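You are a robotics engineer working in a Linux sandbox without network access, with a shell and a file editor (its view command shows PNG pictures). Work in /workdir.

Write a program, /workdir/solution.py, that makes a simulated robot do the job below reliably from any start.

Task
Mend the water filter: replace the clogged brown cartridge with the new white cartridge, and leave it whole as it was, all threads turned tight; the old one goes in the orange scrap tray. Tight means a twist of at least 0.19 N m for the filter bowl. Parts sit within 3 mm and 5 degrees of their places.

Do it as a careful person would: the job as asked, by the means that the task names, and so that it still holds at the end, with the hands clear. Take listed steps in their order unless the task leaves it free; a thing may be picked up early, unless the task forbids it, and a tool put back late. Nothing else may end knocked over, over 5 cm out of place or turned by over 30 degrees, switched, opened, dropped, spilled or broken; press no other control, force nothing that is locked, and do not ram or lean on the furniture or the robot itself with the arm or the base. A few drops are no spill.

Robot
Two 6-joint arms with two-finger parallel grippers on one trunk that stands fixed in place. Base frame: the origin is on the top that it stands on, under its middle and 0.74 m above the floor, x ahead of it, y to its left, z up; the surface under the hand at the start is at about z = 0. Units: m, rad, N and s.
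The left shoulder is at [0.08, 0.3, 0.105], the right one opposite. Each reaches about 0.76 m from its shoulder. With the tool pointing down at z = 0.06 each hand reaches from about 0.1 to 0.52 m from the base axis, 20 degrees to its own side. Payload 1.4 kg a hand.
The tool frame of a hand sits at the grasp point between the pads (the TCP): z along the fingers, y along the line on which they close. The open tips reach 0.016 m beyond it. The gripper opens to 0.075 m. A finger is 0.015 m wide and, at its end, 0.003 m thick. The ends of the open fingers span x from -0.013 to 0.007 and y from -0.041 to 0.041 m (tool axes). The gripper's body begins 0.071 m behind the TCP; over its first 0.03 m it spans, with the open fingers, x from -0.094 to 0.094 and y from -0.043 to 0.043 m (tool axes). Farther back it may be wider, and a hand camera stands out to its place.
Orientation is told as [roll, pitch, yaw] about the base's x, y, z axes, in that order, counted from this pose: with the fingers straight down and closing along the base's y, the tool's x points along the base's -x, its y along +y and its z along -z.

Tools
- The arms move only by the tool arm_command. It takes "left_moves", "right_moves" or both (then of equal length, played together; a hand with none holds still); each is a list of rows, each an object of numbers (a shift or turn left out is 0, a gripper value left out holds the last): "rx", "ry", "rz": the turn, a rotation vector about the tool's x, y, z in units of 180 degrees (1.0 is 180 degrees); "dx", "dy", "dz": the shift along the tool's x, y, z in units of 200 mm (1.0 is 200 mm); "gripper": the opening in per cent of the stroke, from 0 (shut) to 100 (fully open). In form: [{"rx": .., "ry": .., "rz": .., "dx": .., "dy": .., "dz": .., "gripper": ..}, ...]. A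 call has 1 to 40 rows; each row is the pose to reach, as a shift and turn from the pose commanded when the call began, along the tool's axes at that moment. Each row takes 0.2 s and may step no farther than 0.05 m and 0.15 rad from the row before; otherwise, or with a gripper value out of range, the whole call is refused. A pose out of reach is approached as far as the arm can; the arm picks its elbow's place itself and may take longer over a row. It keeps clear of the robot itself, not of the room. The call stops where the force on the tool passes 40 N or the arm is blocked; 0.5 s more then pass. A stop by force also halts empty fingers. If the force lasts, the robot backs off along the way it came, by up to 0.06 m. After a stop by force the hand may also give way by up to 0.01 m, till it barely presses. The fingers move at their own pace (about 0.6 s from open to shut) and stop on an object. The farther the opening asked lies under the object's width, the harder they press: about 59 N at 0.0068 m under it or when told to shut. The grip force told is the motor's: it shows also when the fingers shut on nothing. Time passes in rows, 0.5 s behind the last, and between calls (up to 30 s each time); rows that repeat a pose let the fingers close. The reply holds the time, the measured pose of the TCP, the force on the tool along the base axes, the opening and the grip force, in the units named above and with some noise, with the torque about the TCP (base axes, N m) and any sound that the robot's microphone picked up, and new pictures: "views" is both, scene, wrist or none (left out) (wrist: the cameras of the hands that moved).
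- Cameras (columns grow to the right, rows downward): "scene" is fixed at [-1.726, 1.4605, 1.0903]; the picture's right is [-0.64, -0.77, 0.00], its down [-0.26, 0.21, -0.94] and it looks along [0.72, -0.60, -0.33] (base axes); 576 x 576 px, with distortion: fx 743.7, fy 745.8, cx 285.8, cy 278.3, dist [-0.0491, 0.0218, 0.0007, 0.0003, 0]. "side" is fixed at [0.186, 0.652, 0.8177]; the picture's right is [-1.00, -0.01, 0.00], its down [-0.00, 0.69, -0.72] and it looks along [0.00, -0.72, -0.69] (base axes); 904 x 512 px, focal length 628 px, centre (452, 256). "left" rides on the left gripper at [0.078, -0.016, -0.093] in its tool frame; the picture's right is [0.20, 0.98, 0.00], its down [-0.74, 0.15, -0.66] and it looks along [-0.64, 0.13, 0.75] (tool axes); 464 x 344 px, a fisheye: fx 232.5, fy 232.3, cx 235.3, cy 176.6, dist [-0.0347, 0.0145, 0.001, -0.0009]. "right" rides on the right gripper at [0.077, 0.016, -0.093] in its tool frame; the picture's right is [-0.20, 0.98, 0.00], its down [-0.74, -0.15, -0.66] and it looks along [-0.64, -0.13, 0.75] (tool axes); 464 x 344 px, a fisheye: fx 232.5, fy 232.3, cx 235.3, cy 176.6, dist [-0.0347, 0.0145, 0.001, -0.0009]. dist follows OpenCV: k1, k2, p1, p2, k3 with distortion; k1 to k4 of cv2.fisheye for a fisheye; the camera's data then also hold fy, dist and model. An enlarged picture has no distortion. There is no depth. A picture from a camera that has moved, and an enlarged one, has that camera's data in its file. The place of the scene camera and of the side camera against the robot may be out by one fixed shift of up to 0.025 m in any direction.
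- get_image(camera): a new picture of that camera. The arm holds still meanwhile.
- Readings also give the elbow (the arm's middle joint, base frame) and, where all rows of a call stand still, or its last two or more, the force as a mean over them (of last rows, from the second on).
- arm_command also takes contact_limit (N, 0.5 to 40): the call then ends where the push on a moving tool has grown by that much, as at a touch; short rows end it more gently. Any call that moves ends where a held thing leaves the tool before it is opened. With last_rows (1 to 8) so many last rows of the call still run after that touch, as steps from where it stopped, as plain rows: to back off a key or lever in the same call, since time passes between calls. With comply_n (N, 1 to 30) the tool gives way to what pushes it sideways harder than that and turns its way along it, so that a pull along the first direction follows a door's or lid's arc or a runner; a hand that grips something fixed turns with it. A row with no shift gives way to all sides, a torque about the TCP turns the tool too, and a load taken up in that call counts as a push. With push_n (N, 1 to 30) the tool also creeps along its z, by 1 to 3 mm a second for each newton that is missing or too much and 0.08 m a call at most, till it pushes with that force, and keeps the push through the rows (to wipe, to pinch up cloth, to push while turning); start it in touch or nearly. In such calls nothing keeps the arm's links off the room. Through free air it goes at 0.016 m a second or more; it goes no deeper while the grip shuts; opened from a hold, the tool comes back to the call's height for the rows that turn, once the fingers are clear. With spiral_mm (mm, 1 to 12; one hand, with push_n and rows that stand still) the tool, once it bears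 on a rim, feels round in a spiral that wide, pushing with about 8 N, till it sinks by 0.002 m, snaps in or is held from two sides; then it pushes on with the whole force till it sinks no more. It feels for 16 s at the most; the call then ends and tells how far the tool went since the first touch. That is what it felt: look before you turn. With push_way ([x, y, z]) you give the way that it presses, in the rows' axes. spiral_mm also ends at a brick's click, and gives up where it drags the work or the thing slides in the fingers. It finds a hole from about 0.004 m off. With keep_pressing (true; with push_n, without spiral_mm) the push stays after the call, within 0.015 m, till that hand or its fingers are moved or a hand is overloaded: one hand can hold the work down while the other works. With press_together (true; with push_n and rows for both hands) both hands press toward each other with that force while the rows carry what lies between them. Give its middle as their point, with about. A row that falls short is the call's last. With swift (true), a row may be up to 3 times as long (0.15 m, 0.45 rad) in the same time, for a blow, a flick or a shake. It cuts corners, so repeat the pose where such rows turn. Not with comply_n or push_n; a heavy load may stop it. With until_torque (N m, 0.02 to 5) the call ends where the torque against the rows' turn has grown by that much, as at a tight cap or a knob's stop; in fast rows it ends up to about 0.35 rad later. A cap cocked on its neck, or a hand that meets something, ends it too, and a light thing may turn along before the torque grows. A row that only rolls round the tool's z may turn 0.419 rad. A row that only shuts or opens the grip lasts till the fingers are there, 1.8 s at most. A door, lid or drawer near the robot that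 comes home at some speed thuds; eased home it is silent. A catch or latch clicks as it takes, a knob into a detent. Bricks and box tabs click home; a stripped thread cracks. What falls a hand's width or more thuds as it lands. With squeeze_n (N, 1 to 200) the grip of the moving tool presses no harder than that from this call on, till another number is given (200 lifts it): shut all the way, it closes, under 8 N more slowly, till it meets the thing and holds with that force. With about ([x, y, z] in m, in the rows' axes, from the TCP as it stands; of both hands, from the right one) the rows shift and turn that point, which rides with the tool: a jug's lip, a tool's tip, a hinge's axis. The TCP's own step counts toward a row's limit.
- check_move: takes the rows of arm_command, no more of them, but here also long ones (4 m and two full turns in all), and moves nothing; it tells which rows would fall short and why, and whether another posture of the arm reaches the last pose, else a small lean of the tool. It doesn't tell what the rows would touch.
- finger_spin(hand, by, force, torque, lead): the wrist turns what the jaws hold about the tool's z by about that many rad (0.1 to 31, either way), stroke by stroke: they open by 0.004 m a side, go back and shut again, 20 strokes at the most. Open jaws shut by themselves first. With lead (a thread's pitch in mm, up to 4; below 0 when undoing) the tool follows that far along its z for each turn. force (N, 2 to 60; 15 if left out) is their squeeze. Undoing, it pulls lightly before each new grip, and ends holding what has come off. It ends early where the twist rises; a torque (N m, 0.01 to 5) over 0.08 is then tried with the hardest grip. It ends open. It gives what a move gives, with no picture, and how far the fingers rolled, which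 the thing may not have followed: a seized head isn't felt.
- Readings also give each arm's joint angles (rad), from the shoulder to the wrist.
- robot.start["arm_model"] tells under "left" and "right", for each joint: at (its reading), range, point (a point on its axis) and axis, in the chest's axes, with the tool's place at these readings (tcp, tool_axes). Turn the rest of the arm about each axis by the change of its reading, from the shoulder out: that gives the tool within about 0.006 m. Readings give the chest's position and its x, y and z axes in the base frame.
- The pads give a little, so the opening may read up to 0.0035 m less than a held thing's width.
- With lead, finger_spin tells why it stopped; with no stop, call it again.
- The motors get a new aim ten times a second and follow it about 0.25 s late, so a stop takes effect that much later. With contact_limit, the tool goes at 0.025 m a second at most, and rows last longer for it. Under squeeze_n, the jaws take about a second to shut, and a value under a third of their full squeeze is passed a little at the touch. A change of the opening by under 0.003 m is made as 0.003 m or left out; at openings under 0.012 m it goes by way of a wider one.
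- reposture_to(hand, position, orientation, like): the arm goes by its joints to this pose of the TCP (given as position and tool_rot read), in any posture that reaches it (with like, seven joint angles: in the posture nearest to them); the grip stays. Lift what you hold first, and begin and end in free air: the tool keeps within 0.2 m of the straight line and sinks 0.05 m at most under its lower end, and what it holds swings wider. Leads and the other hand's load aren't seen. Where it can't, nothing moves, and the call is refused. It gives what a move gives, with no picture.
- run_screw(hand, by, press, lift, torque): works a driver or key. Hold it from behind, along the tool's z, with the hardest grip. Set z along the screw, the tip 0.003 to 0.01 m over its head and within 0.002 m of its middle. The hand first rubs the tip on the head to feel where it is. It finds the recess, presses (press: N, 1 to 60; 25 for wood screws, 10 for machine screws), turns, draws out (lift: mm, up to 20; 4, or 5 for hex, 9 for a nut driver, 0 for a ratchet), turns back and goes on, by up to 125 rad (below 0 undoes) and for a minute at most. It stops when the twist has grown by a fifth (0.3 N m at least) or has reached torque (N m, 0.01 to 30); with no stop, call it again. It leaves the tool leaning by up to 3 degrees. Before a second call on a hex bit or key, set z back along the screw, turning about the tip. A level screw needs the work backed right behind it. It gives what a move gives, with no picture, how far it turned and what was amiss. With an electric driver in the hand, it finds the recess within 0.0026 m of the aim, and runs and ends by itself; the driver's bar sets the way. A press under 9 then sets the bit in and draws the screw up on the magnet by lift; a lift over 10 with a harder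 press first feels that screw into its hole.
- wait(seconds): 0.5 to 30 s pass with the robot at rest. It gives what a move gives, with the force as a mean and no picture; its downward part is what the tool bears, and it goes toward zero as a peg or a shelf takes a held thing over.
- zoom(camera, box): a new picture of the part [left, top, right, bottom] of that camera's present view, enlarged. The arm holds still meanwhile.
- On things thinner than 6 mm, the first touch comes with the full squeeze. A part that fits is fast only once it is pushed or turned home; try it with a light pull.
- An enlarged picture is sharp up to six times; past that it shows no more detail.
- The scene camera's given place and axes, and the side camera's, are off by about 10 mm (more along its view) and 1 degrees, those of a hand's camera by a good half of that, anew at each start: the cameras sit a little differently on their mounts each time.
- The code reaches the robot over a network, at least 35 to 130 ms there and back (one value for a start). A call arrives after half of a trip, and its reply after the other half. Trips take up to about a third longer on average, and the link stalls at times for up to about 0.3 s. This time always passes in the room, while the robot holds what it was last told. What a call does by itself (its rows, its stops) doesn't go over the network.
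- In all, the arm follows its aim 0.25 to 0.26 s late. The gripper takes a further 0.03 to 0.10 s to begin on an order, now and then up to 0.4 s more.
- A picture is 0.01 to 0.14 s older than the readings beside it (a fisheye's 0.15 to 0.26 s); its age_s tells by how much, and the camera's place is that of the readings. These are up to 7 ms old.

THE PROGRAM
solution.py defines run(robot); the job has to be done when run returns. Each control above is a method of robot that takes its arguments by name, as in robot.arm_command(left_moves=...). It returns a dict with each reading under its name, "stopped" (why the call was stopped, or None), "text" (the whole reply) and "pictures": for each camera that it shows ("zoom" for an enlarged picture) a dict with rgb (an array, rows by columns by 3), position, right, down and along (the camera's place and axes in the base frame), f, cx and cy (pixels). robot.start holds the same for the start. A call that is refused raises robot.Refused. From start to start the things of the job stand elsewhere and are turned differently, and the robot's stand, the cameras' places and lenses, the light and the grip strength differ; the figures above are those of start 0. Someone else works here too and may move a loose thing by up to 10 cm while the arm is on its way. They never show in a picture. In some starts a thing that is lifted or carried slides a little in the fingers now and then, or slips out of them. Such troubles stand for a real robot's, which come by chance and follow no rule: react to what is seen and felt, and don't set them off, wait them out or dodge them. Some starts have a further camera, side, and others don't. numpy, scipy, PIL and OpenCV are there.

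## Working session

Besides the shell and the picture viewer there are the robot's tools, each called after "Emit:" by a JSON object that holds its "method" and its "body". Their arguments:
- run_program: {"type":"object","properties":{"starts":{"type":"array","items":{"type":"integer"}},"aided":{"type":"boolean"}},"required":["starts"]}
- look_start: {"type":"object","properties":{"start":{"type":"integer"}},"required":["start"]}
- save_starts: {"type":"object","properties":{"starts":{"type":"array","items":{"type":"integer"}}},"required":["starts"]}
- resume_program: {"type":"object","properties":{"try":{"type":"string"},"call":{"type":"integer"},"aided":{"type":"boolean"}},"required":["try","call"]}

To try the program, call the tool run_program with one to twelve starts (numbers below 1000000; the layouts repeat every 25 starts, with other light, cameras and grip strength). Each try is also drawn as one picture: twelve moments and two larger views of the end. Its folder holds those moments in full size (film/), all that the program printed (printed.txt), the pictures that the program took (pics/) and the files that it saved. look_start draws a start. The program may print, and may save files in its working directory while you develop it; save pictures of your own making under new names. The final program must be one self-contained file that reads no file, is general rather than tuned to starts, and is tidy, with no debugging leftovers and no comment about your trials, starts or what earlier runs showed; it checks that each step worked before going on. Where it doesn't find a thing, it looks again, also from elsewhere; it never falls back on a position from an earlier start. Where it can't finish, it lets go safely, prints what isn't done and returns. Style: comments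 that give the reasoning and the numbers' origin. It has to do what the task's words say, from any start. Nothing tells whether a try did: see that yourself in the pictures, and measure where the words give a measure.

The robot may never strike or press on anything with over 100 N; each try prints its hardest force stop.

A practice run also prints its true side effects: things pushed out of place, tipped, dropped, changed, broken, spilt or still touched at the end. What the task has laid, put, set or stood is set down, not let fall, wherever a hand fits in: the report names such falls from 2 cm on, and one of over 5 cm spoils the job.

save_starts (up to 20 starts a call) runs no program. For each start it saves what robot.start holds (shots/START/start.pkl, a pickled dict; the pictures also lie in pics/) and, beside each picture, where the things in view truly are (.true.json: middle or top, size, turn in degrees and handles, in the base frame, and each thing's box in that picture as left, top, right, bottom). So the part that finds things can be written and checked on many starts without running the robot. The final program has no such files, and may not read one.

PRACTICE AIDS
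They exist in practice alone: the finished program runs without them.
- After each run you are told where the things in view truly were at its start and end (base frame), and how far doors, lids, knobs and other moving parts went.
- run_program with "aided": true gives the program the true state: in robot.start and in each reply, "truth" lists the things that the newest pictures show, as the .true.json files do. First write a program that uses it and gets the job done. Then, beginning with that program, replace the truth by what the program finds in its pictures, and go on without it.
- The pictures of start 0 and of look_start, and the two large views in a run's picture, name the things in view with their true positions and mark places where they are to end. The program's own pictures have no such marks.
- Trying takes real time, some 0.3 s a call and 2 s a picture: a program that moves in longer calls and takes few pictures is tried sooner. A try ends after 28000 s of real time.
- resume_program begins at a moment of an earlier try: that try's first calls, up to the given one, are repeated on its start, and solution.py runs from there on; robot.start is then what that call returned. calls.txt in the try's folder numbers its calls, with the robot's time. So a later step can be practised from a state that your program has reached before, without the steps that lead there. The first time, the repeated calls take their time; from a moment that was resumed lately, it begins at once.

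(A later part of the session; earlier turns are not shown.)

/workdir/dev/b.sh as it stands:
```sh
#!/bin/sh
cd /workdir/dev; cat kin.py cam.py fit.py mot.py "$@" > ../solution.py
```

```bash
cd /workdir && ls && wc -l src/*.py && cat b.sh d.sh && cat src/p1.py src/p2.py
```

```text
b.sh
d.sh
dev
pics
resume.txt
runs
shots
solution.py
src
start0
summ.py
   91 src/dev0.py
   23 src/e1.py
    4 src/e2.py
   15 src/e3.py
   12 src/e4.py
   25 src/e5.py
    8 src/e6.py
  167 src/p1.py
  277 src/p2.py
  201 src/p3.py
  138 src/p4.py
  112 src/p5.py
   93 src/p6.py
  226 src/p7.py
  342 src/p8.py
    1 src/x0.py
 1735 total
#!/bin/sh
cd /workdir/src; cat "$@" > ../solution.py
#!/bin/sh
cd /workdir; ./b.sh p1.py p2.py p3.py p4.py p5.py p6.py p7.py p8.py dev0.py "$@"; python3 -c "import solution"
"""Mend the water filter: swap the clogged brown cartridge for the white one.

From the bottom up the filter is: a base bolted to the table, the brown
cartridge, a mesh, the resin cartridge, a mesh, the carbon cartridge, the green
strainer, and over them all the screwed-on bowl. Each part has a spigot on top
and a socket below. A cartridge sits loose on its spigot; the meshes and the
strainer are push fits, so each comes up with the cartridge under it.

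The arms' readings are a centimetre out, and the spigots allow about 2 mm. So
the readings only steer short moves: before every grasp and every fit the hand's
own camera measures the parts against the fingers and against each other.

Units are m, rad and N. A pose is a pair (position, rotation matrix).
"""
import itertools
from collections import namedtuple

import cv2
import numpy as np
from scipy.sparse.csgraph import dijkstra
from scipy.spatial import ConvexHull
from scipy.spatial.distance import cdist
from scipy.spatial.transform import Rotation


class Trouble(Exception):
    """A step did not work out."""


class Blocked(Trouble):
    """An arm finds no clear way to where it should go."""


# ---------------------------------------------------------------- geometry

UP = np.array([0.0, 0.0, 1.0])
LEVEL = np.eye(3)
DOWN = np.diag([-1.0, 1.0, -1.0])  # the tool's axes with the fingers straight down
DEG = np.pi / 180
norm = np.linalg.norm


def rot(vector):
    vector = np.asarray(vector, float)
    return Rotation.from_rotvec(vector.reshape(-1, 3)).as_matrix().reshape(vector.shape + (3,))


def rotvec(R):
    return Rotation.from_matrix(R).as_rotvec()


def yawed(angle):
    return rot(np.multiply.outer(angle, UP))


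def heading(angle):
    return np.stack([np.cos(angle), np.sin(angle), 0 * angle], -1)


def bearing(vector):
    return np.arctan2(vector[..., 1], vector[..., 0])


def leaning(yaw, tilt):
    """The tool with its fingers tilted from straight down toward the heading yaw."""
    return yawed(yaw) @ rot(np.multiply.outer(tilt, [0, -1, 0])) @ DOWN


def swing(a, b):
    """The shortest rotation vector that turns the unit vector a into b."""
    axis = np.cross(a, b)
    return axis * np.arctan2(norm(axis), a @ b) / (norm(axis) + 1e-12)


def compose(a, b):
    """Pose b, given in the axes of pose a (or of many poses a), in the outer axes."""
    return a[0] + a[1] @ b[0], a[1] @ b[1]


def inverse(a):
    return -a[1].T @ a[0], a[1].T


def shifted(pose, by):
    return pose[0] + by, pose[1]


def backed(pose, distance):
    """The tool drawn back along its fingers."""
    return pose[0] - distance * pose[1][..., 2], pose[1]


def raised(pose, height):
    """A thing moved along its own axis."""
    return backed(pose, -height)


def mated(slot, seat, R):
    """The tool's pose, near the orientation R, that puts slot (in tool axes) on seat, axis to axis."""
    R = rot(swing(R @ slot[1][:, 2], seat[1][:, 2])) @ R
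    return seat[0] - R @ slot[0], R


def arc(pose, axis, angle, step, lead=0.0):
    """Poses that swing about the z of the pose axis, and rise along it by lead for each turn."""
    angles = np.linspace(0, angle, int(abs(angle) / step) + 2)
    turns = rot(np.outer(angles, axis[1][:, 2]))
    places = axis[0] + turns @ (pose[0] - axis[0]) + np.outer(lead * angles / (2 * np.pi), axis[1][:, 2])
    return list(zip(places, turns @ pose[1]))


def circle(radius, z, n=12):
    return radius * heading(np.arange(n) * 2 * np.pi / n) + z * UP


def between(a, b, n):
    """n poses in even steps from a to b, without a itself."""
    turn = rotvec(b[1] @ a[1].T)
    return [(a[0] + (b[0] - a[0]) * k / n, rot(turn * k / n) @ a[1]) for k in range(1, n + 1)]


# -------------------------------------------------------------- kinematics
# Lengths and joint ranges are those of robot.start["arm_model"].

UPPER_ARM, FOREARM, ELBOW_KINK = 0.264, 0.2522, 0.2403
SHOULDER_OUT, SHOULDER_UP, WRIST_LINK = 0.02, 0.105, 0.074
WRIST = np.array([-0.044, 0.0, -0.167])  # where the last two axes cross, in tool axes
JOINT_LOW = np.array([-2.58, -1.53, 0.04, -1.53, -1.53, -2.05])
JOINT_HIGH = np.array([2.58, 2.05, 3.05, 1.53, 1.53, 2.05])


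def solve_arm(foot, p, R):
    """Joint angles for tool poses, how far they are inside their ranges, and the arm's corners."""
    wrist = p + R @ WRIST
    azimuth = bearing(wrist - foot)
    out, across = heading(azimuth), heading(azimuth + np.pi / 2)
    x, z = R[..., 0], R[..., 2]
    pitch = np.arctan2((z * out).sum(-1), z[..., 2]) % (2 * np.pi)
    side = np.arcsin(np.clip((z * across).sum(-1), -1, 1))
    link = np.sin(pitch)[..., None] * out + np.cos(pitch)[..., None] * UP
    back = np.cross(across, link)
    roll = np.arctan2((np.cross(back, x) * z).sum(-1), (back * x).sum(-1))
    shoulder, knuckle = foot + SHOULDER_OUT * out + SHOULDER_UP * UP, wrist - WRIST_LINK * link
    span = knuckle - shoulder
    length = norm(span, axis=-1)
    bend = np.arccos(np.clip((length**2 - UPPER_ARM**2 - FOREARM**2) / (2 * UPPER_ARM * FOREARM), -1, 1))
    lift = np.arctan2((span * out).sum(-1), span[..., 2]) - np.arctan2(
        FOREARM * np.sin(bend), UPPER_ARM + FOREARM * np.cos(bend))
    q = np.stack([azimuth, lift, bend + ELBOW_KINK, pitch - lift - bend - ELBOW_KINK, side, roll], -1)
    # A stretched elbow or a wrist over the foot's axis needs wide swings for small steps.
    room = np.minimum.reduce([np.minimum(q - JOINT_LOW, JOINT_HIGH - q).min(-1), 5 * (0.515 - length),
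                              10 * (((wrist - foot) * out).sum(-1) - 0.05)])
    elbow = shoulder + UPPER_ARM * (np.sin(lift)[..., None] * out + np.cos(lift)[..., None] * UP)
    return q, room, (shoulder, elbow, knuckle, wrist, back)


def tool_at(foot, q):
    """The tool's poses at these joint angles."""
    azimuth, lift, bend, wrist_pitch, side, roll = np.moveaxis(q, -1, 0)[..., None]
    out, across = heading(azimuth[..., 0]), heading(azimuth[..., 0] + np.pi / 2)
    upper, fore, link = (np.sin(angle) * out + np.cos(angle) * UP
                         for angle in (lift, lift + bend - ELBOW_KINK, lift + bend + wrist_pitch))
    wrist = foot + SHOULDER_OUT * out + SHOULDER_UP * UP + UPPER_ARM * upper + FOREARM * fore + WRIST_LINK * link
    z, back = np.cos(side) * link + np.sin(side) * across, np.cross(across, link)
    x = np.cos(roll) * back + np.sin(roll) * np.cross(z, back)
    R = np.stack([x, np.cross(z, x), z], -1)
    return wrist - R @ WRIST, R


# --------------------------------------------------------------- obstacles
# An obstacle is a function that gives each point's distance from it.

def post(centre, radius, top):
    def distance(X):
        out, over = norm(X[..., :2] - centre[:2], axis=-1) - radius, X[..., 2] - top
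        return np.hypot(np.maximum(out, 0), np.maximum(over, 0)) + np.minimum(np.maximum(out, over), 0)
    return distance


def convex(pose, faces):
    """A body bounded by faces (normal, offset) in its own axes."""
    normals = np.array([n for n, _ in faces], float)
    offsets = np.array([d for _, d in faces])
    return lambda X: ((X - pose[0]) @ pose[1] @ normals.T - offsets).max(-1)


def block(pose, half_x, half_y, top):
    def distance(X):
        local = (X - pose[0]) @ pose[1]
        beyond = np.concatenate([abs(local[..., :2]), local[..., 2:]], -1) - [half_x, half_y, top]
        return norm(np.maximum(beyond, 0), axis=-1) + np.minimum(beyond.max(-1), 0)
    return distance


def rod(a, b, radius):
    def distance(X):
        along = ((X - a) * (b - a)).sum(-1) / ((b - a)**2).sum(-1)
        return norm(X - a - np.clip(along, 0, 1)[..., None] * (b - a), axis=-1) - radius
    return distance


def balls(centres, radii):
    return lambda X: (cdist(X.reshape(-1, 3), centres) - radii).min(-1).reshape(X.shape[:-1])


def fixtures():
    """The table and the robot's own mast, which leans back from a round foot at the origin."""
    return {"table": lambda X: X[..., 2],
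            "mast foot": post(np.zeros(3), 0.048, 0.085),
            "mast": rod(np.array([0, 0, 0.06]), np.array([-0.085, 0, 0.6]), 0.025)}


# The hand as balls (x, y, z, radius) in tool axes, sized from pictures of it and from
# the robot's description. A finger's y counts from its inner face.
FINGER_BALLS = np.array([[1, 2, 10, 7], [-6, 4, -8, 12], [-22, 6, -24, 12], [0, 10, -32, 14],
                         [-42, 12, -46, 17], [-2, 15, -55, 18], [-70, 12, -66, 15]]) / 1000
PALM_BALLS = np.array([[x, y, -89, 18] for x in (-78, -44, -10) for y in (-32, 0, 32)]
                      + [[-44, 0, -125, 36], [30, 0, -100, 12], [55, 0, -100, 12]]) / 1000
CAMERA_BALL = np.array([0.083, 0.016, -0.099, 0.019])  # on the right hand; mirrored on the left


# -------------------------------------------------------------------- arms

FULL_OPENING = 0.075
DRAG = np.array([0.13, 0.16, 0.13, 0.5, 0.45, 0.5]) * DEG  # two thirds of the lag that friction gives each joint
LEVER = np.array([0.3, 0.3, 0.3, 0.24, 0.17, 0.12])  # about how far the hand moves per radian of each joint


def camera_pose(picture):
    axes = np.transpose([picture[name] for name in ("right", "down", "along")])
    return np.array(picture["position"], float), Rotation.from_matrix(axes).as_matrix()


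class Arm:
    """One arm: its readings, its shape, and moves that check their own outcome."""

    def __init__(self, robot, side, room):
        self.robot, self.side, self.room = robot, side, room
        self.mirror = np.array([1, 1 if side == "right" else -1, 1])
        self.foot = np.array(robot.start["arm_model"][side]["point"][0]) * [1, 1, 0]
        self.other = None
        self.held = None  # the pile in the fingers, with its pose in tool axes
        self.hold = self.stance = None  # how it was taken, and how it seemed to lean as it stood
        self.way_out = None  # where to draw back to while the hand is at work on something
        self.rest = self.look_pose(-55, 0)
        self.table_tint = None
        self.note(robot.start)
        # The camera's pose in tool axes, as the robot gives it and as measured.
        self.given_camera = self.camera = compose(inverse(self.pose), camera_pose(robot.start["pictures"][side]))
        self.aim = self.pose  # the commanded pose; the soft joints rest a few mm off it

    def note(self, reply):
        def read(name):
            return np.array(reply[f"{self.side}_{name}"], float)
        self.pose = read("position"), Rotation.from_euler("xyz", read("tool_rot")).as_matrix() @ DOWN
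        self.force, self.torque, self.gap = read("ft_force"), read("torque"), float(read("finger_gap"))

    def azimuth(self, point):
        return bearing(point - self.foot)

    def body(self, p, R, opening=None):
        """Balls that cover the arm at these poses: 13 for the links, then palm, fingers and load.

        With an opening, the hand is taken to be empty and that far open.
        """
        _, room, (shoulder, elbow, knuckle, wrist, back) = solve_arm(self.foot, p, R)
        links = [shoulder + (elbow - shoulder) * t for t in np.linspace(0, 1, 6)]
        links += [elbow + (knuckle - elbow) * t for t in np.linspace(0.2, 1, 5)] + [wrist, wrist - 0.06 * back]
        radii = [0.05] + [0.035] * 4 + [0.045] + [0.03] * 4 + [0.04, 0.036, 0.036]
        finger = FINGER_BALLS + [0, (opening or self.gap) / 2, 0, 0]
        hand = np.vstack([PALM_BALLS, CAMERA_BALL * [*self.mirror, 1], finger, finger * [1, -1, 1, 1]]
                         + ([self.held.balls()] if self.held and not opening else []))
        centres = p[..., None, :] + hand[:, :3] @ np.swapaxes(R, -1, -2)
        return np.concatenate([np.stack(links, -2), centres], -2), np.r_[radii, hand[:, 3]], room

    def clearance(self, p, R, target=None, opening=None):
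        """Least distance from anything at each pose; the end of a joint's range counts as near.

        With a target, the poses are those of some later work on it: the hand may meet
        it, the fingers may come near the table, and the other arm will be at rest.
        """
        centres, radii, room = self.body(p, R, opening)
        hand, fingers = 13, 14 + len(PALM_BALLS)
        other = self.other.body(*self.other.rest, FULL_OPENING) if target else self.other.body(*self.other.pose)
        obstacles = {**self.room, "arm": balls(*other[:2]), "its foot": post(self.other.foot, 0.05, 0.1)}
        least = 0.5 * (room - 0.03)
        for key, distance in obstacles.items():
            part = slice(1, hand if key is target else fingers if target and key == "table" else None)
            least = np.minimum(least, (distance(centres[..., part, :]) - radii[part]).min(-1))
        for own in (post(self.foot, 0.05, 0.14), rod(centres[..., :1, :], centres[..., 5:6, :], 0.036)):
            least = np.minimum(least, (own(centres[..., hand:, :]) - radii[hand:]).min(-1))
        return least

    def look_pose(self, inward, roll, reach=0.26):
        """A pose high over everything: the leaflet is 0.265 m tall, and z = 0.33 needs this much tilt."""
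        azimuth, roll = np.array([inward, roll]) * self.mirror[1] * DEG
        return self.foot + reach * heading(azimuth) + 0.33 * UP, leaning(azimuth, 52 * DEG) @ yawed(roll)

    def rows(self, poses, gripper=None):
        rows, last = [], np.zeros(3)
        for pose in poses:
            shift, turn = compose(inverse(self.aim), pose)
            turn = rotvec(turn)
            # Past half a turn the vector has to go on growing, or the wrist would go back the other way.
            last = min(turn, turn * (1 - 2 * np.pi / (norm(turn) + 1e-9)), key=lambda v: norm(v - last) + 1e-6 * norm(v))
            row = dict(zip(("dx", "dy", "dz", "rx", "ry", "rz"), np.r_[shift / 0.2, last / np.pi].tolist()))
            rows.append(row if gripper is None else dict(row, gripper=gripper))
        return rows

    def play(self, poses, gripper=None, **options):
        return play({self: poses}, gripper, **options)

    def reaches(self, poses):
        """Asks the robot, since a row that it can't reach falls short without a word."""
        picks = np.unique(np.linspace(0, len(poses) - 1, min(len(poses), 40)).astype(int))
        reply = self.robot.check_move(**{self.side + "_moves": self.rows([poses[k] for k in picks])})
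        return "every row is in reach" in reply["text"]

    def line(self, pose, step=0.02, start=None):
        start = start or self.aim
        size = max(norm(pose[0] - start[0]), 0.2 * norm(rotvec(pose[1] @ start[1].T)))
        return between(start, pose, max(1, int(np.ceil(size / step))))

    def joints(self, pose):
        return solve_arm(self.foot, *pose)[0]

    def nudge(self, pose, step=0.01):
        """A short move in free air that allows for friction, so that the reading ends on pose.

        Any lag beyond friction's comes from a load or from a stop. Counting the aim anew leaves it in place.
        """
        now, goal = self.joints(self.pose), self.joints(pose)
        lag = np.clip(self.joints(self.aim) - now, -1.5 * DRAG, 1.5 * DRAG)
        self.aim = tool_at(self.foot, now + lag)
        lead = np.clip(lag + 3 * (goal - now), np.minimum(lag, -DRAG), np.maximum(lag, DRAG))
        aim = tool_at(self.foot, goal + lead)
        return self.play(self.line(aim, step) + [aim])

    def glide(self, pose, step=0.01):
        """Like nudge, where a stop means that something is in the way."""
        stopped = self.nudge(pose, step)
        if stopped:
            raise Trouble(f"the {self.side} hand was stopped: {stopped}")

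    def grip(self, opening, squeeze=200):
        self.play([self.aim], float(np.clip(opening / FULL_OPENING, 0, 1) * 100), squeeze_n=squeeze)

    def route(self, goal, upright, seed):
        """Poses from here to goal, along a roadmap of straight moves of the joints that favours open space.

        With upright the load leans by no more than 20 degrees on the way.
        """
        rng, count = np.random.default_rng(seed), 500 * (seed + 1)
        ends = np.array([self.joints(self.aim), self.joints(goal)])
        plumb = self.aim[1].T @ UP
        azimuth = rng.uniform(ends[:, 0].min() - 0.5, ends[:, 0].max() + 0.5, count)
        p = self.foot + rng.uniform(0.14, 0.38, (count, 1)) * heading(azimuth) + rng.uniform(0.1, 0.38, (count, 1)) * UP
        yaw = azimuth + rng.normal(0, 0.8, count)
        if upright:
            R = yawed(yaw - bearing(self.aim[1][:, 1]) + np.pi / 2) @ self.aim[1]
        else:
            R = leaning(yaw, rng.uniform(0, 90 * DEG, count)) @ yawed(rng.normal(0, 0.6, count))
        spread = solve_arm(self.foot, p, R)[0][self.clearance(p, R) > 0.025][:60 * (seed + 1)]
        near = np.repeat(ends, 80, 0) + rng.normal(size=(160, 6)) * rng.uniform(0.05, 0.3, (160, 1))

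        def clearance(q):
            p, R = tool_at(self.foot, q)
            return np.where(upright & (R[:, 2] @ plumb < np.cos(20 * DEG)), -1, self.clearance(p, R))

        def toll(clear):
            return 1 + (np.maximum(0.05 - clear, 0) / 0.012)**2

        near = near[np.argsort(-clearance(near).reshape(2, 80))[:, :12] + [[0], [80]]].reshape(-1, 6)
        nodes = np.vstack([ends, near, spread])
        least = min(0.012, clearance(ends).min() - 0.002)
        length = norm((nodes[:, None] - nodes) * LEVER, axis=-1) + 1e-6
        cost, checked = length + 0.03, set()  # what a move costs at least, until it has been checked
        while True:
            total, previous = dijkstra(np.where(np.isfinite(cost), cost, 0), indices=1, return_predecessors=True)
            if not np.isfinite(total[0]):
                return None
            chain = [0]
            while chain[-1] != 1:
                chain.append(previous[chain[-1]])
            unchecked = [move for move in zip(chain, chain[1:]) if move not in checked]
            if not unchecked:
                break
            for i, j in unchecked:
                clear = clearance(np.linspace(nodes[i], nodes[j], int(length[i, j] / 0.015) + 2))
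                cost[i, j] = cost[j, i] = (0.03 + length[i, j] * toll(clear).mean()) if clear.min() > least else np.inf
                checked |= {(i, j), (j, i)}
        q = np.vstack([np.linspace(nodes[i], nodes[j], int(length[i, j] / 0.004) + 2)[1:] for i, j in zip(chain, chain[1:])])
        poses = [self.aim]
        for pose in zip(*tool_at(self.foot, q)):
            if len(self.line(pose, 0.022, poses[-1])) > 1:
                poses.append(pose)
        return poses[1:] + self.line(goal, 0.022, poses[-1])

    def travel(self, goal):
        upright = bool(self.held) and CARBON in self.held.parts  # it stands loose on the mesh below it
        for seed in range(3):
            poses = self.route(goal, upright, seed)
            if poses and self.reaches(poses):
                stopped = self.play(poses + [goal])
                if stopped:
                    raise Trouble(f"the {self.side} arm was stopped on its way: {stopped}")
                return
        raise Blocked(f"the {self.side} arm finds no clear way")


def play(moves, gripper=None, **options):
    """Plays lists of poses on one or both arms. Returns why the robot stopped early, or None."""
    count = max(len(poses) for poses in moves.values())
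    for first in range(0, count, 40):
        picks = range(first, min(first + 40, count))
        parts = {arm: [poses[min(k, len(poses) - 1)] for k in picks] for arm, poses in moves.items()}
        robot = next(iter(moves)).robot
        reply = robot.arm_command(**{arm.side + "_moves": arm.rows(poses, gripper) for arm, poses in parts.items()},
                                  **options)
        for arm, poses in parts.items():
            arm.note(reply)
            arm.other.note(reply)
            arm.aim = arm.pose if reply["stopped"] else poses[-1]
        if reply["stopped"]:
            return reply["stopped"]
    return None


def rise(arm):
    """Poses from the start up to looking height, before anything is known of the table.

    The hand tilts late, unless its reach asks for it sooner, and its camera keeps over one
    spot. So it sweeps little space that it didn't fill at the start.
    """
    p, R = arm.aim
    azimuth, camera = arm.azimuth(p), CAMERA_BALL[:3] * [1, 0, 1]
    poses, spot = [arm.aim], p + R @ camera
    for z in np.linspace(p[2], 0.33, 16)[1:]:
        tilts = np.linspace(np.interp(z, [0.17, 0.33], [0, 50]), 60, 40) * DEG
        turned = rot(-np.outer(tilts, heading(azimuth + np.pi / 2))) @ R
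        places = (spot - turned @ camera) * [1, 1, 0] + z * UP
        k = np.argmax(solve_arm(arm.foot, places, turned)[1] > 0.06)
        poses += arm.line((places[k], turned[k]), 0.025, poses[-1])
    return poses[1:]
```

```bash
cd /workdir && cat src/p3.py src/p4.py
```

```text
# ------------------------------------------------------------------ shapes

class Shape:
    """The outline of a thing about its own z axis.

    Drums (radius, bottom, top) hide what is behind them. Rings (radius, z), the two
    flanks of walls (radius, bottom, top) and straight lines (from, to) show as edges.
    """

    def __init__(self, drums=(), rings=(), walls=(), lines=()):
        self.drums, self.rings, self.walls, self.lines = map(list, (drums, rings, walls, lines))

    def __add__(self, other):
        return Shape(self.drums + other.drums, self.rings + other.rings,
                     self.walls + other.walls, self.lines + other.lines)

    def raised(self, by):
        return Shape([(r, a + by, b + by) for r, a, b in self.drums], [(r, z + by) for r, z in self.rings],
                     [(r, a + by, b + by) for r, a, b in self.walls],
                     [(a + by * UP, b + by * UP) for a, b in self.lines])

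    def edges(self, eye, step):
        """Points about step apart on the edges that show from eye, and the edges' directions there."""
        points, tangents, lines = [], [], list(self.lines)
        for radius, z in self.rings:
            ring = circle(radius, z, int(2 * np.pi * radius / step) + 6)
            points.append(ring)
            tangents.append(np.cross(UP, ring) / radius)
        for radius, bottom, top in self.walls:
            flank = np.arccos(min(radius / norm(eye[:2]), 1))
            for side in radius * heading(bearing(eye) + np.array([flank, -flank])):
                lines.append((side + bottom * UP, side + top * UP))
        for a, b in lines:
            n = int(norm(b - a) / step) + 1
            points.append(a + np.outer((np.arange(n) + 0.5) / n, b - a))
            tangents.append(np.tile((b - a) / norm(b - a), (n, 1)))
        points, tangents = np.vstack(points), np.vstack(tangents)
        shown = ~self.hides(points, eye)
        return points[shown], tangents[shown]

    def hides(self, points, eye):
        way, hidden = eye - points + 1e-9, np.zeros(len(points), bool)
        a, b, c = ((u[:, :2] * v[:, :2]).sum(1) for u, v in ((way, way), (points, way), (points, points)))
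        for radius, bottom, top in self.drums:  # shrunk a little, so as not to hide its own edges
            root = np.sqrt(np.maximum(b * b - a * (c - (radius - 2e-4)**2), 0))
            caps = np.sort([(bottom + 1e-4 - points[:, 2]) / way[:, 2], (top - 1e-4 - points[:, 2]) / way[:, 2]], 0)
            hidden |= np.minimum((root - b) / a, caps[1]).clip(None, 1) > np.maximum((-root - b) / a, caps[0]).clip(0)
        return hidden


def drum(radius, bottom, top):
    return Shape([(radius, bottom, top)], [(radius, bottom), (radius, top)], [(radius, bottom, top)])


def polygon(corners, closed=True):
    corners = np.array(corners, float)
    return Shape(lines=list(zip(corners, np.roll(corners, -1, 0)))[:None if closed else -1])


def rectangle(half_x, half_y, z):
    return np.array([[half_x, half_y, z], [-half_x, half_y, z], [-half_x, -half_y, z], [half_x, -half_y, z]])


# The right hand at full opening (x, y, z in mm, tool axes; the left is its mirror image), measured
# from its camera's pictures: the finger edges that always show, and the corners of a finger and the palm.
FINGER_EDGES = np.array([
    [(5, 37.7, 16), (-3, 37.3, 14.5)], [(5, -38.3, 15.6), (-3, -37.6, 14.3)],
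    [(-5.1, 36.9, 13), (-44.9, 39, -36.1)], [(-5, -37.2, 13), (-45.1, -38.1, -36)],
    [(5.9, 40.3, 15), (8.2, 43.9, -11.9)], [(6.2, -40.7, 15), (8, -43.5, -12)],
    [(7.5, 45, -14), (-4.9, 68, -41.5)], [(7.3, -44.9, -14), (-3, -69.7, -40.7)]]) / 1000
FINGER_CORNERS = np.array([(7, 36.5, 17), (-4, 36.5, 16), (7, 42, 17), (-57, 37.5, -48), (15, 37.5, -66),
                           (-4, 71, -41), (-12, 74, -50), (8, 62, -70), (-60, 58, -70)]) / 1000
PALM_CORNERS = np.array(list(itertools.product((-96, 8), (-62, 62), (-68, -110)))) / 1000


# ------------------------------------------------------------------- views

Sight = namedtuple("Sight", "pose match length")  # match: the share of the edges, that long in all, that fit


class View:
    """A hand camera's picture, placed by the arm's readings and the camera's measured mount."""

    def __init__(self, arm, picture):
        self.arm, self.rgb = arm, picture["rgb"]
        self.tool = compose(camera_pose(picture), inverse(arm.given_camera))
        self.eye, self.axes = compose(self.tool, arm.camera)
        self.focal = np.array([picture["f"], picture.get("fy", picture["f"])])
        self.centre, self.lens = np.array([picture["cx"], picture["cy"]]), np.r_[1, picture["dist"][:4]]
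        finger = FINGER_CORNERS - [0, (FULL_OPENING - arm.gap) / 2, 0]
        self.hand = [ConvexHull(corners).equations for corners in (finger, finger * [1, -1, 1], PALM_CORNERS)]
        self.screens = []  # (shape, pose) of whatever else stands in the way
        # Logarithms make edges and colours the same in light and shade. Colour edges count double.
        logs = np.log(self.rgb.astype(np.float32) + 25)
        self.soft = cv2.GaussianBlur(2 * logs - logs.mean(2, keepdims=True), (0, 0), 0.8)

    def project(self, X):
        local = (X - self.eye) @ self.axes
        off = norm(local[..., :2], axis=-1) + 1e-12
        angle = np.arctan2(off, local[..., 2])
        bent = angle * np.polyval(self.lens[::-1], np.minimum(angle**2, 2.5))
        return local[..., :2] * (bent / off)[..., None] * self.focal + self.centre

    def shows(self, X):
        """Which points are inside the picture, whose corners past 1.09 rad are black, and not hidden."""
        pixels = self.project(X)
        shown = ((pixels > 4) & (pixels < np.array(self.rgb.shape[1::-1]) - 5)).all(-1)
        shown &= norm((pixels - self.centre) / self.focal, axis=-1) < 1.07
        eye, local = ((Y - self.tool[0]) @ self.tool[1] for Y in (self.eye, X))
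        for faces in self.hand:  # with a margin, or its strong edges would be taken for a faint one beside them
            rate = (local - eye) @ faces[:, :3].T
            crossing = (0.0015 - faces[:, :3] @ eye - faces[:, 3]) / (rate + 1e-12)
            shown &= np.where(rate < 0, crossing, 0).max(-1) > np.where(rate < 0, np.inf, crossing).min(-1)
        for shape, (p, R) in self.screens:
            shown &= ~shape.hides((X - p) @ R, (self.eye - p) @ R)
        return shown

    def outline(self, shape, pose, pivot, step):
        """The shape's edges in the picture: pixels, normals, weights, and how they answer to its motion."""
        p, R = pose
        points, tangents = shape.edges((self.eye - p) @ R, step)
        X = p + points @ R.T
        shown = self.shows(X)
        X, tangents = X[shown], tangents[shown] @ R.T
        pixels = self.project(X)
        slopes = np.stack([(self.project(X + 1e-4 * axis) - pixels) / 1e-4 for axis in LEVEL], 2)
        along = np.einsum("nij,nj->ni", slopes, tangents)
        normals = along[:, ::-1] * [1, -1] / norm(along, axis=1)[:, None]
        across = np.einsum("ni,nij->nj", normals, slopes)
        weights = norm(along, axis=1) / norm(across, axis=1)  # an edge seen end-on counts for little
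        return pixels, normals, weights, np.hstack([across, np.cross(X - p - R @ pivot, across)])

    def contrast(self, pixels, normals, reach):
        """Edge strength across each point, out to reach pixels either way."""
        lines = pixels[:, None] + np.arange(-reach - 1, reach + 2)[:, None] * normals[:, None]
        total = 0
        for aside in (-2.5, -0.8, 0.8, 2.5):  # averaging along the edge mutes grain and speckle
            at = (lines + aside * (normals[:, ::-1] * [1, -1])[:, None]).astype(np.float32)
            total = total + cv2.remap(self.soft, at, None, cv2.INTER_LINEAR, borderMode=cv2.BORDER_REPLICATE)
        return norm(total[:, 2:] - total[:, :-2], axis=2) / 8

    def fit(self, shape, pose, spread, pivot=np.zeros(3), step=0.003):
        """Lays the shape on the picture's edges.

        The columns of spread are the likely errors of pose: a shift of pivot and a turn about it.
        """
        rng, moved, size = np.random.default_rng(0), np.zeros(spread.shape[1]), spread.shape[1]
        for stage, scale in enumerate((1, 0.3, 0, 0, 0, 0)):
            pixels, normals, weights, slopes = self.outline(shape, pose, pivot, step if scale else step / 2)
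            if len(pixels) < 15:
                return Sight(pose, 0.0, 0.0)
            slopes, each = slopes @ spread, np.arange(len(pixels))
            if scale:  # a random search over the whole spread, on edges that are blurred less and less
                scatter = scale * np.sqrt((slopes**2).sum(1).mean())
                reach = int(3.2 * scatter) + 5
                edges = self.contrast(pixels, normals, reach)
                edges /= edges + 0.05
                trials = rng.normal(size=(4000, size)) * scale
                for turn in range(7):
                    blur = max(1, scatter / 6 * 0.6**turn)
                    ridge = cv2.GaussianBlur(edges, (0, 1), blur) - cv2.GaussianBlur(edges, (0, 1), 3 * blur + 2)
                    ridge = np.pad(ridge / (ridge.std() + 1e-9), ((0, 0), (1, 1)))
                    at = np.rint(trials @ slopes.T).astype(int).clip(-reach - 1, reach + 1) + reach + 1
                    score = ridge[each, at] @ weights / weights.sum() - 0.015 * ((trials + moved)**2).sum(1)
                    best = trials[np.argsort(-score)[:40]]
                    jitter = rng.normal(size=(1000, size)) * rng.uniform(0.08, 0.4, (1000, 1)) * scale * 0.65**turn
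                    trials = np.vstack([best, np.repeat(best, 25, 0) + jitter])
                change = best[0]
            else:  # then least squares on the nearest edge, with strays weighted down
                reach = max(3, 7 - stage)
                edges, steps = self.contrast(pixels, normals, reach), np.arange(-reach, reach + 1)
                k = np.argmax(edges * np.exp(-0.5 * (steps / reach)**2), 1).clip(1, 2 * reach - 1)
                before, peak, after = (edges[each, k + d] for d in (-1, 0, 1))
                found = (peak >= np.maximum(before, after)) * weights * peak**2 / (peak**2 + 0.03**2)
                offsets = steps[k] + (0.5 * (before - after) / np.minimum(before - 2 * peak + after, -1e-6)).clip(-1, 1)
                change = np.zeros(size)
                for _ in range(5):
                    weighted = slopes.T * found / (1 + (offsets - slopes @ change)**2)**2 / 4
                    change = np.linalg.solve(weighted @ slopes + np.eye(size), weighted @ offsets - moved)
            moved, motion = moved + change, spread @ change
            R = rot(motion[3:]) @ pose[1]
            pose = pose[0] + motion[:3] + (pose[1] - R) @ pivot, R
        match = found @ (abs(offsets - slopes @ change) < 1.2) / weights.sum()
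        return Sight(pose, float(match), float(weights.sum() * step / 2))


def likely(shift, turn, axes=LEVEL):
    """A spread for View.fit from standard errors along and about the given axes."""
    return np.kron(np.eye(2), axes) * np.r_[np.broadcast_to(shift, 3), np.broadcast_to(turn, 3)]


def measure_mount(arm, picture):
    """The camera sits about 5 mm and 0.6 degrees off its given place; its own fingers show which way."""
    view = View(arm, picture)
    view.hand = []
    fingers = Shape(lines=FINGER_EDGES * arm.mirror)
    seen = view.fit(fingers, view.tool, likely(0.005, 0.01), arm.camera[0], 0.002)
    if seen.match > 0.75:
        arm.camera = compose(inverse(seen.pose), (view.eye, view.axes))


# ------------------------------------------------------------------ things
# Sizes are measured from pictures. A thing's z starts at its underside.
# Each thing has a shape for View.fit, a pattern of (colour, points, weight) for scan,
# and a body for the arms to keep clear of.

Part = namedtuple("Part", "name radius height colour")
BASE = Part("base", 0.04, 0.042, "blue")
BROWN = Part("brown cartridge", 0.026, 0.025, "orange")
WHITE = Part("white cartridge", 0.026, 0.025, "white")
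LOWER_MESH = Part("lower mesh", 0.0275, 0.01, "grey")
RESIN = Part("resin cartridge", 0.026, 0.025, "orange")
UPPER_MESH = Part("upper mesh", 0.0275, 0.01, "grey")
CARBON = Part("carbon cartridge", 0.026, 0.025, "grey")
STRAINER = Part("strainer", 0.0275, 0.0105, "green")
BOWL = Part("bowl", 0.034, 0.1455, "blue")
UPPER_PARTS = [RESIN, UPPER_MESH, CARBON, STRAINER]
CLOGGED = [BASE, BROWN, LOWER_MESH, *UPPER_PARTS, BOWL]
MENDED = [BASE, WHITE, LOWER_MESH, *UPPER_PARTS, BOWL]

SPIGOT = 0.007  # its height; it is 0.016 wide, with a 0.002 chamfer
BOWL_SEAT = 0.0345  # the tight bowl's rim over the table
BOWL_CAP = 0.1275  # the cap's top over the rim; the eight-sided knob stands on it
KNOB = 0.034  # across its flats
PITCH, THREAD = 0.002, 0.006  # the thread's pitch and length


def outline_of(part):
    if part is BASE:
        neck = Shape([(0.03, 0.032, 0.04)], [(0.038, 0.034)])
        return polygon(rectangle(0.084, 0.0525, 0.006)) + drum(0.04, 0.006, 0.032) + neck
    if part is BOWL:  # clear between its blue collar and cap
        return Shape([(0.0335, 0, 0.012), (0.034, 0.1228, BOWL_CAP - 0.002), (0.017, BOWL_CAP, part.height)],
                     [(0.0306, 0.0117), (0.034, 0.1228), (0.0315, BOWL_CAP), (0.0176, part.height)],
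                     [(0.0333, 0.012, 0.1228), (0.0176, BOWL_CAP, part.height)])
    return drum(part.radius, 0, part.height)


def border(half_x, half_y, z):
    corners = rectangle(half_x, half_y, z)
    return np.linspace(corners, np.roll(corners, -1, 0), 4, endpoint=False).reshape(-1, 3)


class Pile:
    """Parts that stand on one another: on the base, on the table or in a hand."""
    step = 0.003
    loose = THREAD  # how far a bowl on the base still has to be screwed down

    def __init__(self, parts, pose=None):
        self.parts, self.pose = list(parts), pose

    name = property(lambda self: "filter" if BASE in self.parts else self.parts[0].name)
    least_match = property(lambda self: 0.4 if BASE in self.parts else 0.5)  # the base's edges are blue on blue
    turns = property(lambda self: np.arange(0, 180 if BASE in self.parts else 1, 15) * DEG)
    reach = property(lambda self: 0.085 if BASE in self.parts else max(part.radius for part in self.parts))
    top = property(lambda self: self.level(self.parts[-1]) + self.parts[-1].height)
    pivot = property(lambda self: self.top / 2 * UP)

    def level(self, part):
        if part is BOWL:
            return BOWL_SEAT + self.loose if BASE in self.parts else 0.0
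        return sum(below.height for below in self.parts[:self.parts.index(part)])

    def shape(self):
        shape = sum((outline_of(part).raised(self.level(part)) for part in self.parts), Shape())
        if BOWL not in self.parts:
            return shape + Shape([(0.008, 0, 0.006)], [(0.004, SPIGOT)], [(0.008, 0, 0.005)]).raised(self.top)
        if BASE not in self.parts:
            return shape + Shape(rings=[(0.0335, 0)], walls=[(0.0335, 0, 0.012)])
        inside = Shape([(0.0275, BASE.height, 0.147)])  # seen through the bowl, its edges are too faint
        return outline_of(BASE) + outline_of(BOWL).raised(self.level(BOWL)) + inside

    def screen(self):
        """What the pile hides when it is held."""
        return Shape([(self.reach, 0, BOWL_CAP if BOWL in self.parts else self.top)])

    def pattern(self):
        lid = self.parts[-1]
        top = circle(0.024, self.top - 0.02) if lid is BOWL else circle(0.017, self.top)
        if BASE in self.parts:
            return [(lid.colour, top, 0.4), ("blue", circle(0.032, 0.03), 0.2),
                    ("wood", border(0.07, 0.04, 0.006), -0.2), ("wood", border(0.1, 0.068, 0), 0.2)]
        return [(lid.colour, top, 0.6), ("wood", circle(self.reach + 0.017, min(self.top / 2, 0.012), 16), 0.4)]

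    def body(self):
        centre = self.pose[0]
        pieces = [post(centre, 0.034, self.top - 0.018), post(centre, 0.018, self.top)] if BOWL in self.parts else [
            post(centre, 0.028, self.top), post(centre, 0.008, self.top + SPIGOT)]
        if BASE in self.parts:  # with its two pipe stubs and its plate
            pieces += [post(centre, 0.04, 0.034), block(self.pose, 0.067, 0.012, 0.032),
                       block(self.pose, 0.084, 0.0525, 0.008)]
        return lambda X: np.minimum.reduce([piece(X) for piece in pieces])

    def balls(self):
        """The pile as an arm's load."""
        levels = np.linspace(0.005, self.top - 0.003, int(self.top / 0.035) + 2)
        centres = np.vstack([circle(self.reach - 0.006, z, 8) for z in levels])
        return np.c_[self.pose[0] + centres @ self.pose[1].T, np.full(len(centres), 0.009)]


class Tray:
    name, pose, step, least_match = "scrap tray", None, 0.003, 0.7
    turns, reach, floor, top = np.arange(0, 180, 10) * DEG, 0.08, 0.004, 0.028
    pivot = top * UP

    def shape(self):
        return polygon(rectangle(0.065, 0.055, self.top))

    def pattern(self):
        inside = np.vstack([border(0.056, 0.046, self.top), circle(0.025, self.top, 6)])
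        return [("orange", inside, 0.6), ("orange", border(0.076, 0.066, self.top), -0.4)]

    def body(self):
        return block(self.pose, 0.065, 0.055, self.top)


class Leaflet:
    """The instructions, a leaning board that is only in the way."""
    name, pose, step, least_match = "leaflet", None, 0.008, 0.75
    turns, pivot, reach = np.arange(0, 360, 8) * DEG, 0.1 * UP, 0.09
    corners = np.array([[-0.21, 0.028, 0.265], [-0.21, -0.097, 0], [0.21, -0.097, 0], [0.21, 0.028, 0.265]])

    def shape(self):
        return polygon(self.corners, closed=False)  # its top edge is lost against the wall

    def pattern(self):
        sides = np.linspace(self.corners[1:3], self.corners[::3], 9)[1:8:2] * [0.9, 1, 1]
        face = np.linspace(sides[:, 0], sides[:, 1], 9).reshape(-1, 3).round(4)
        around = np.vstack([np.linspace([-0.2, -0.115, 0], [0.2, -0.115, 0], 9), rectangle(0.235, 0.015, 0) - [0, 0.085, 0]])
        return [("print", face, 0.6), ("wood", around, 0.4)]

    def body(self):
        """A wedge, grown by 0.015 since it is only seen from afar."""
        front = np.array([0, -0.265, 0.125]) / 0.293
        back = np.array([0, 0.265, 0.069]) / 0.274
        faces = [(front, 0.088), (back, 0.094), ((1, 0, 0), 0.21), ((-1, 0, 0), 0.21), (UP, 0.265), ((0, -1, 0), 0.097)]
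        return convex(self.pose, [(normal, offset + 0.015) for normal, offset in faces])
```

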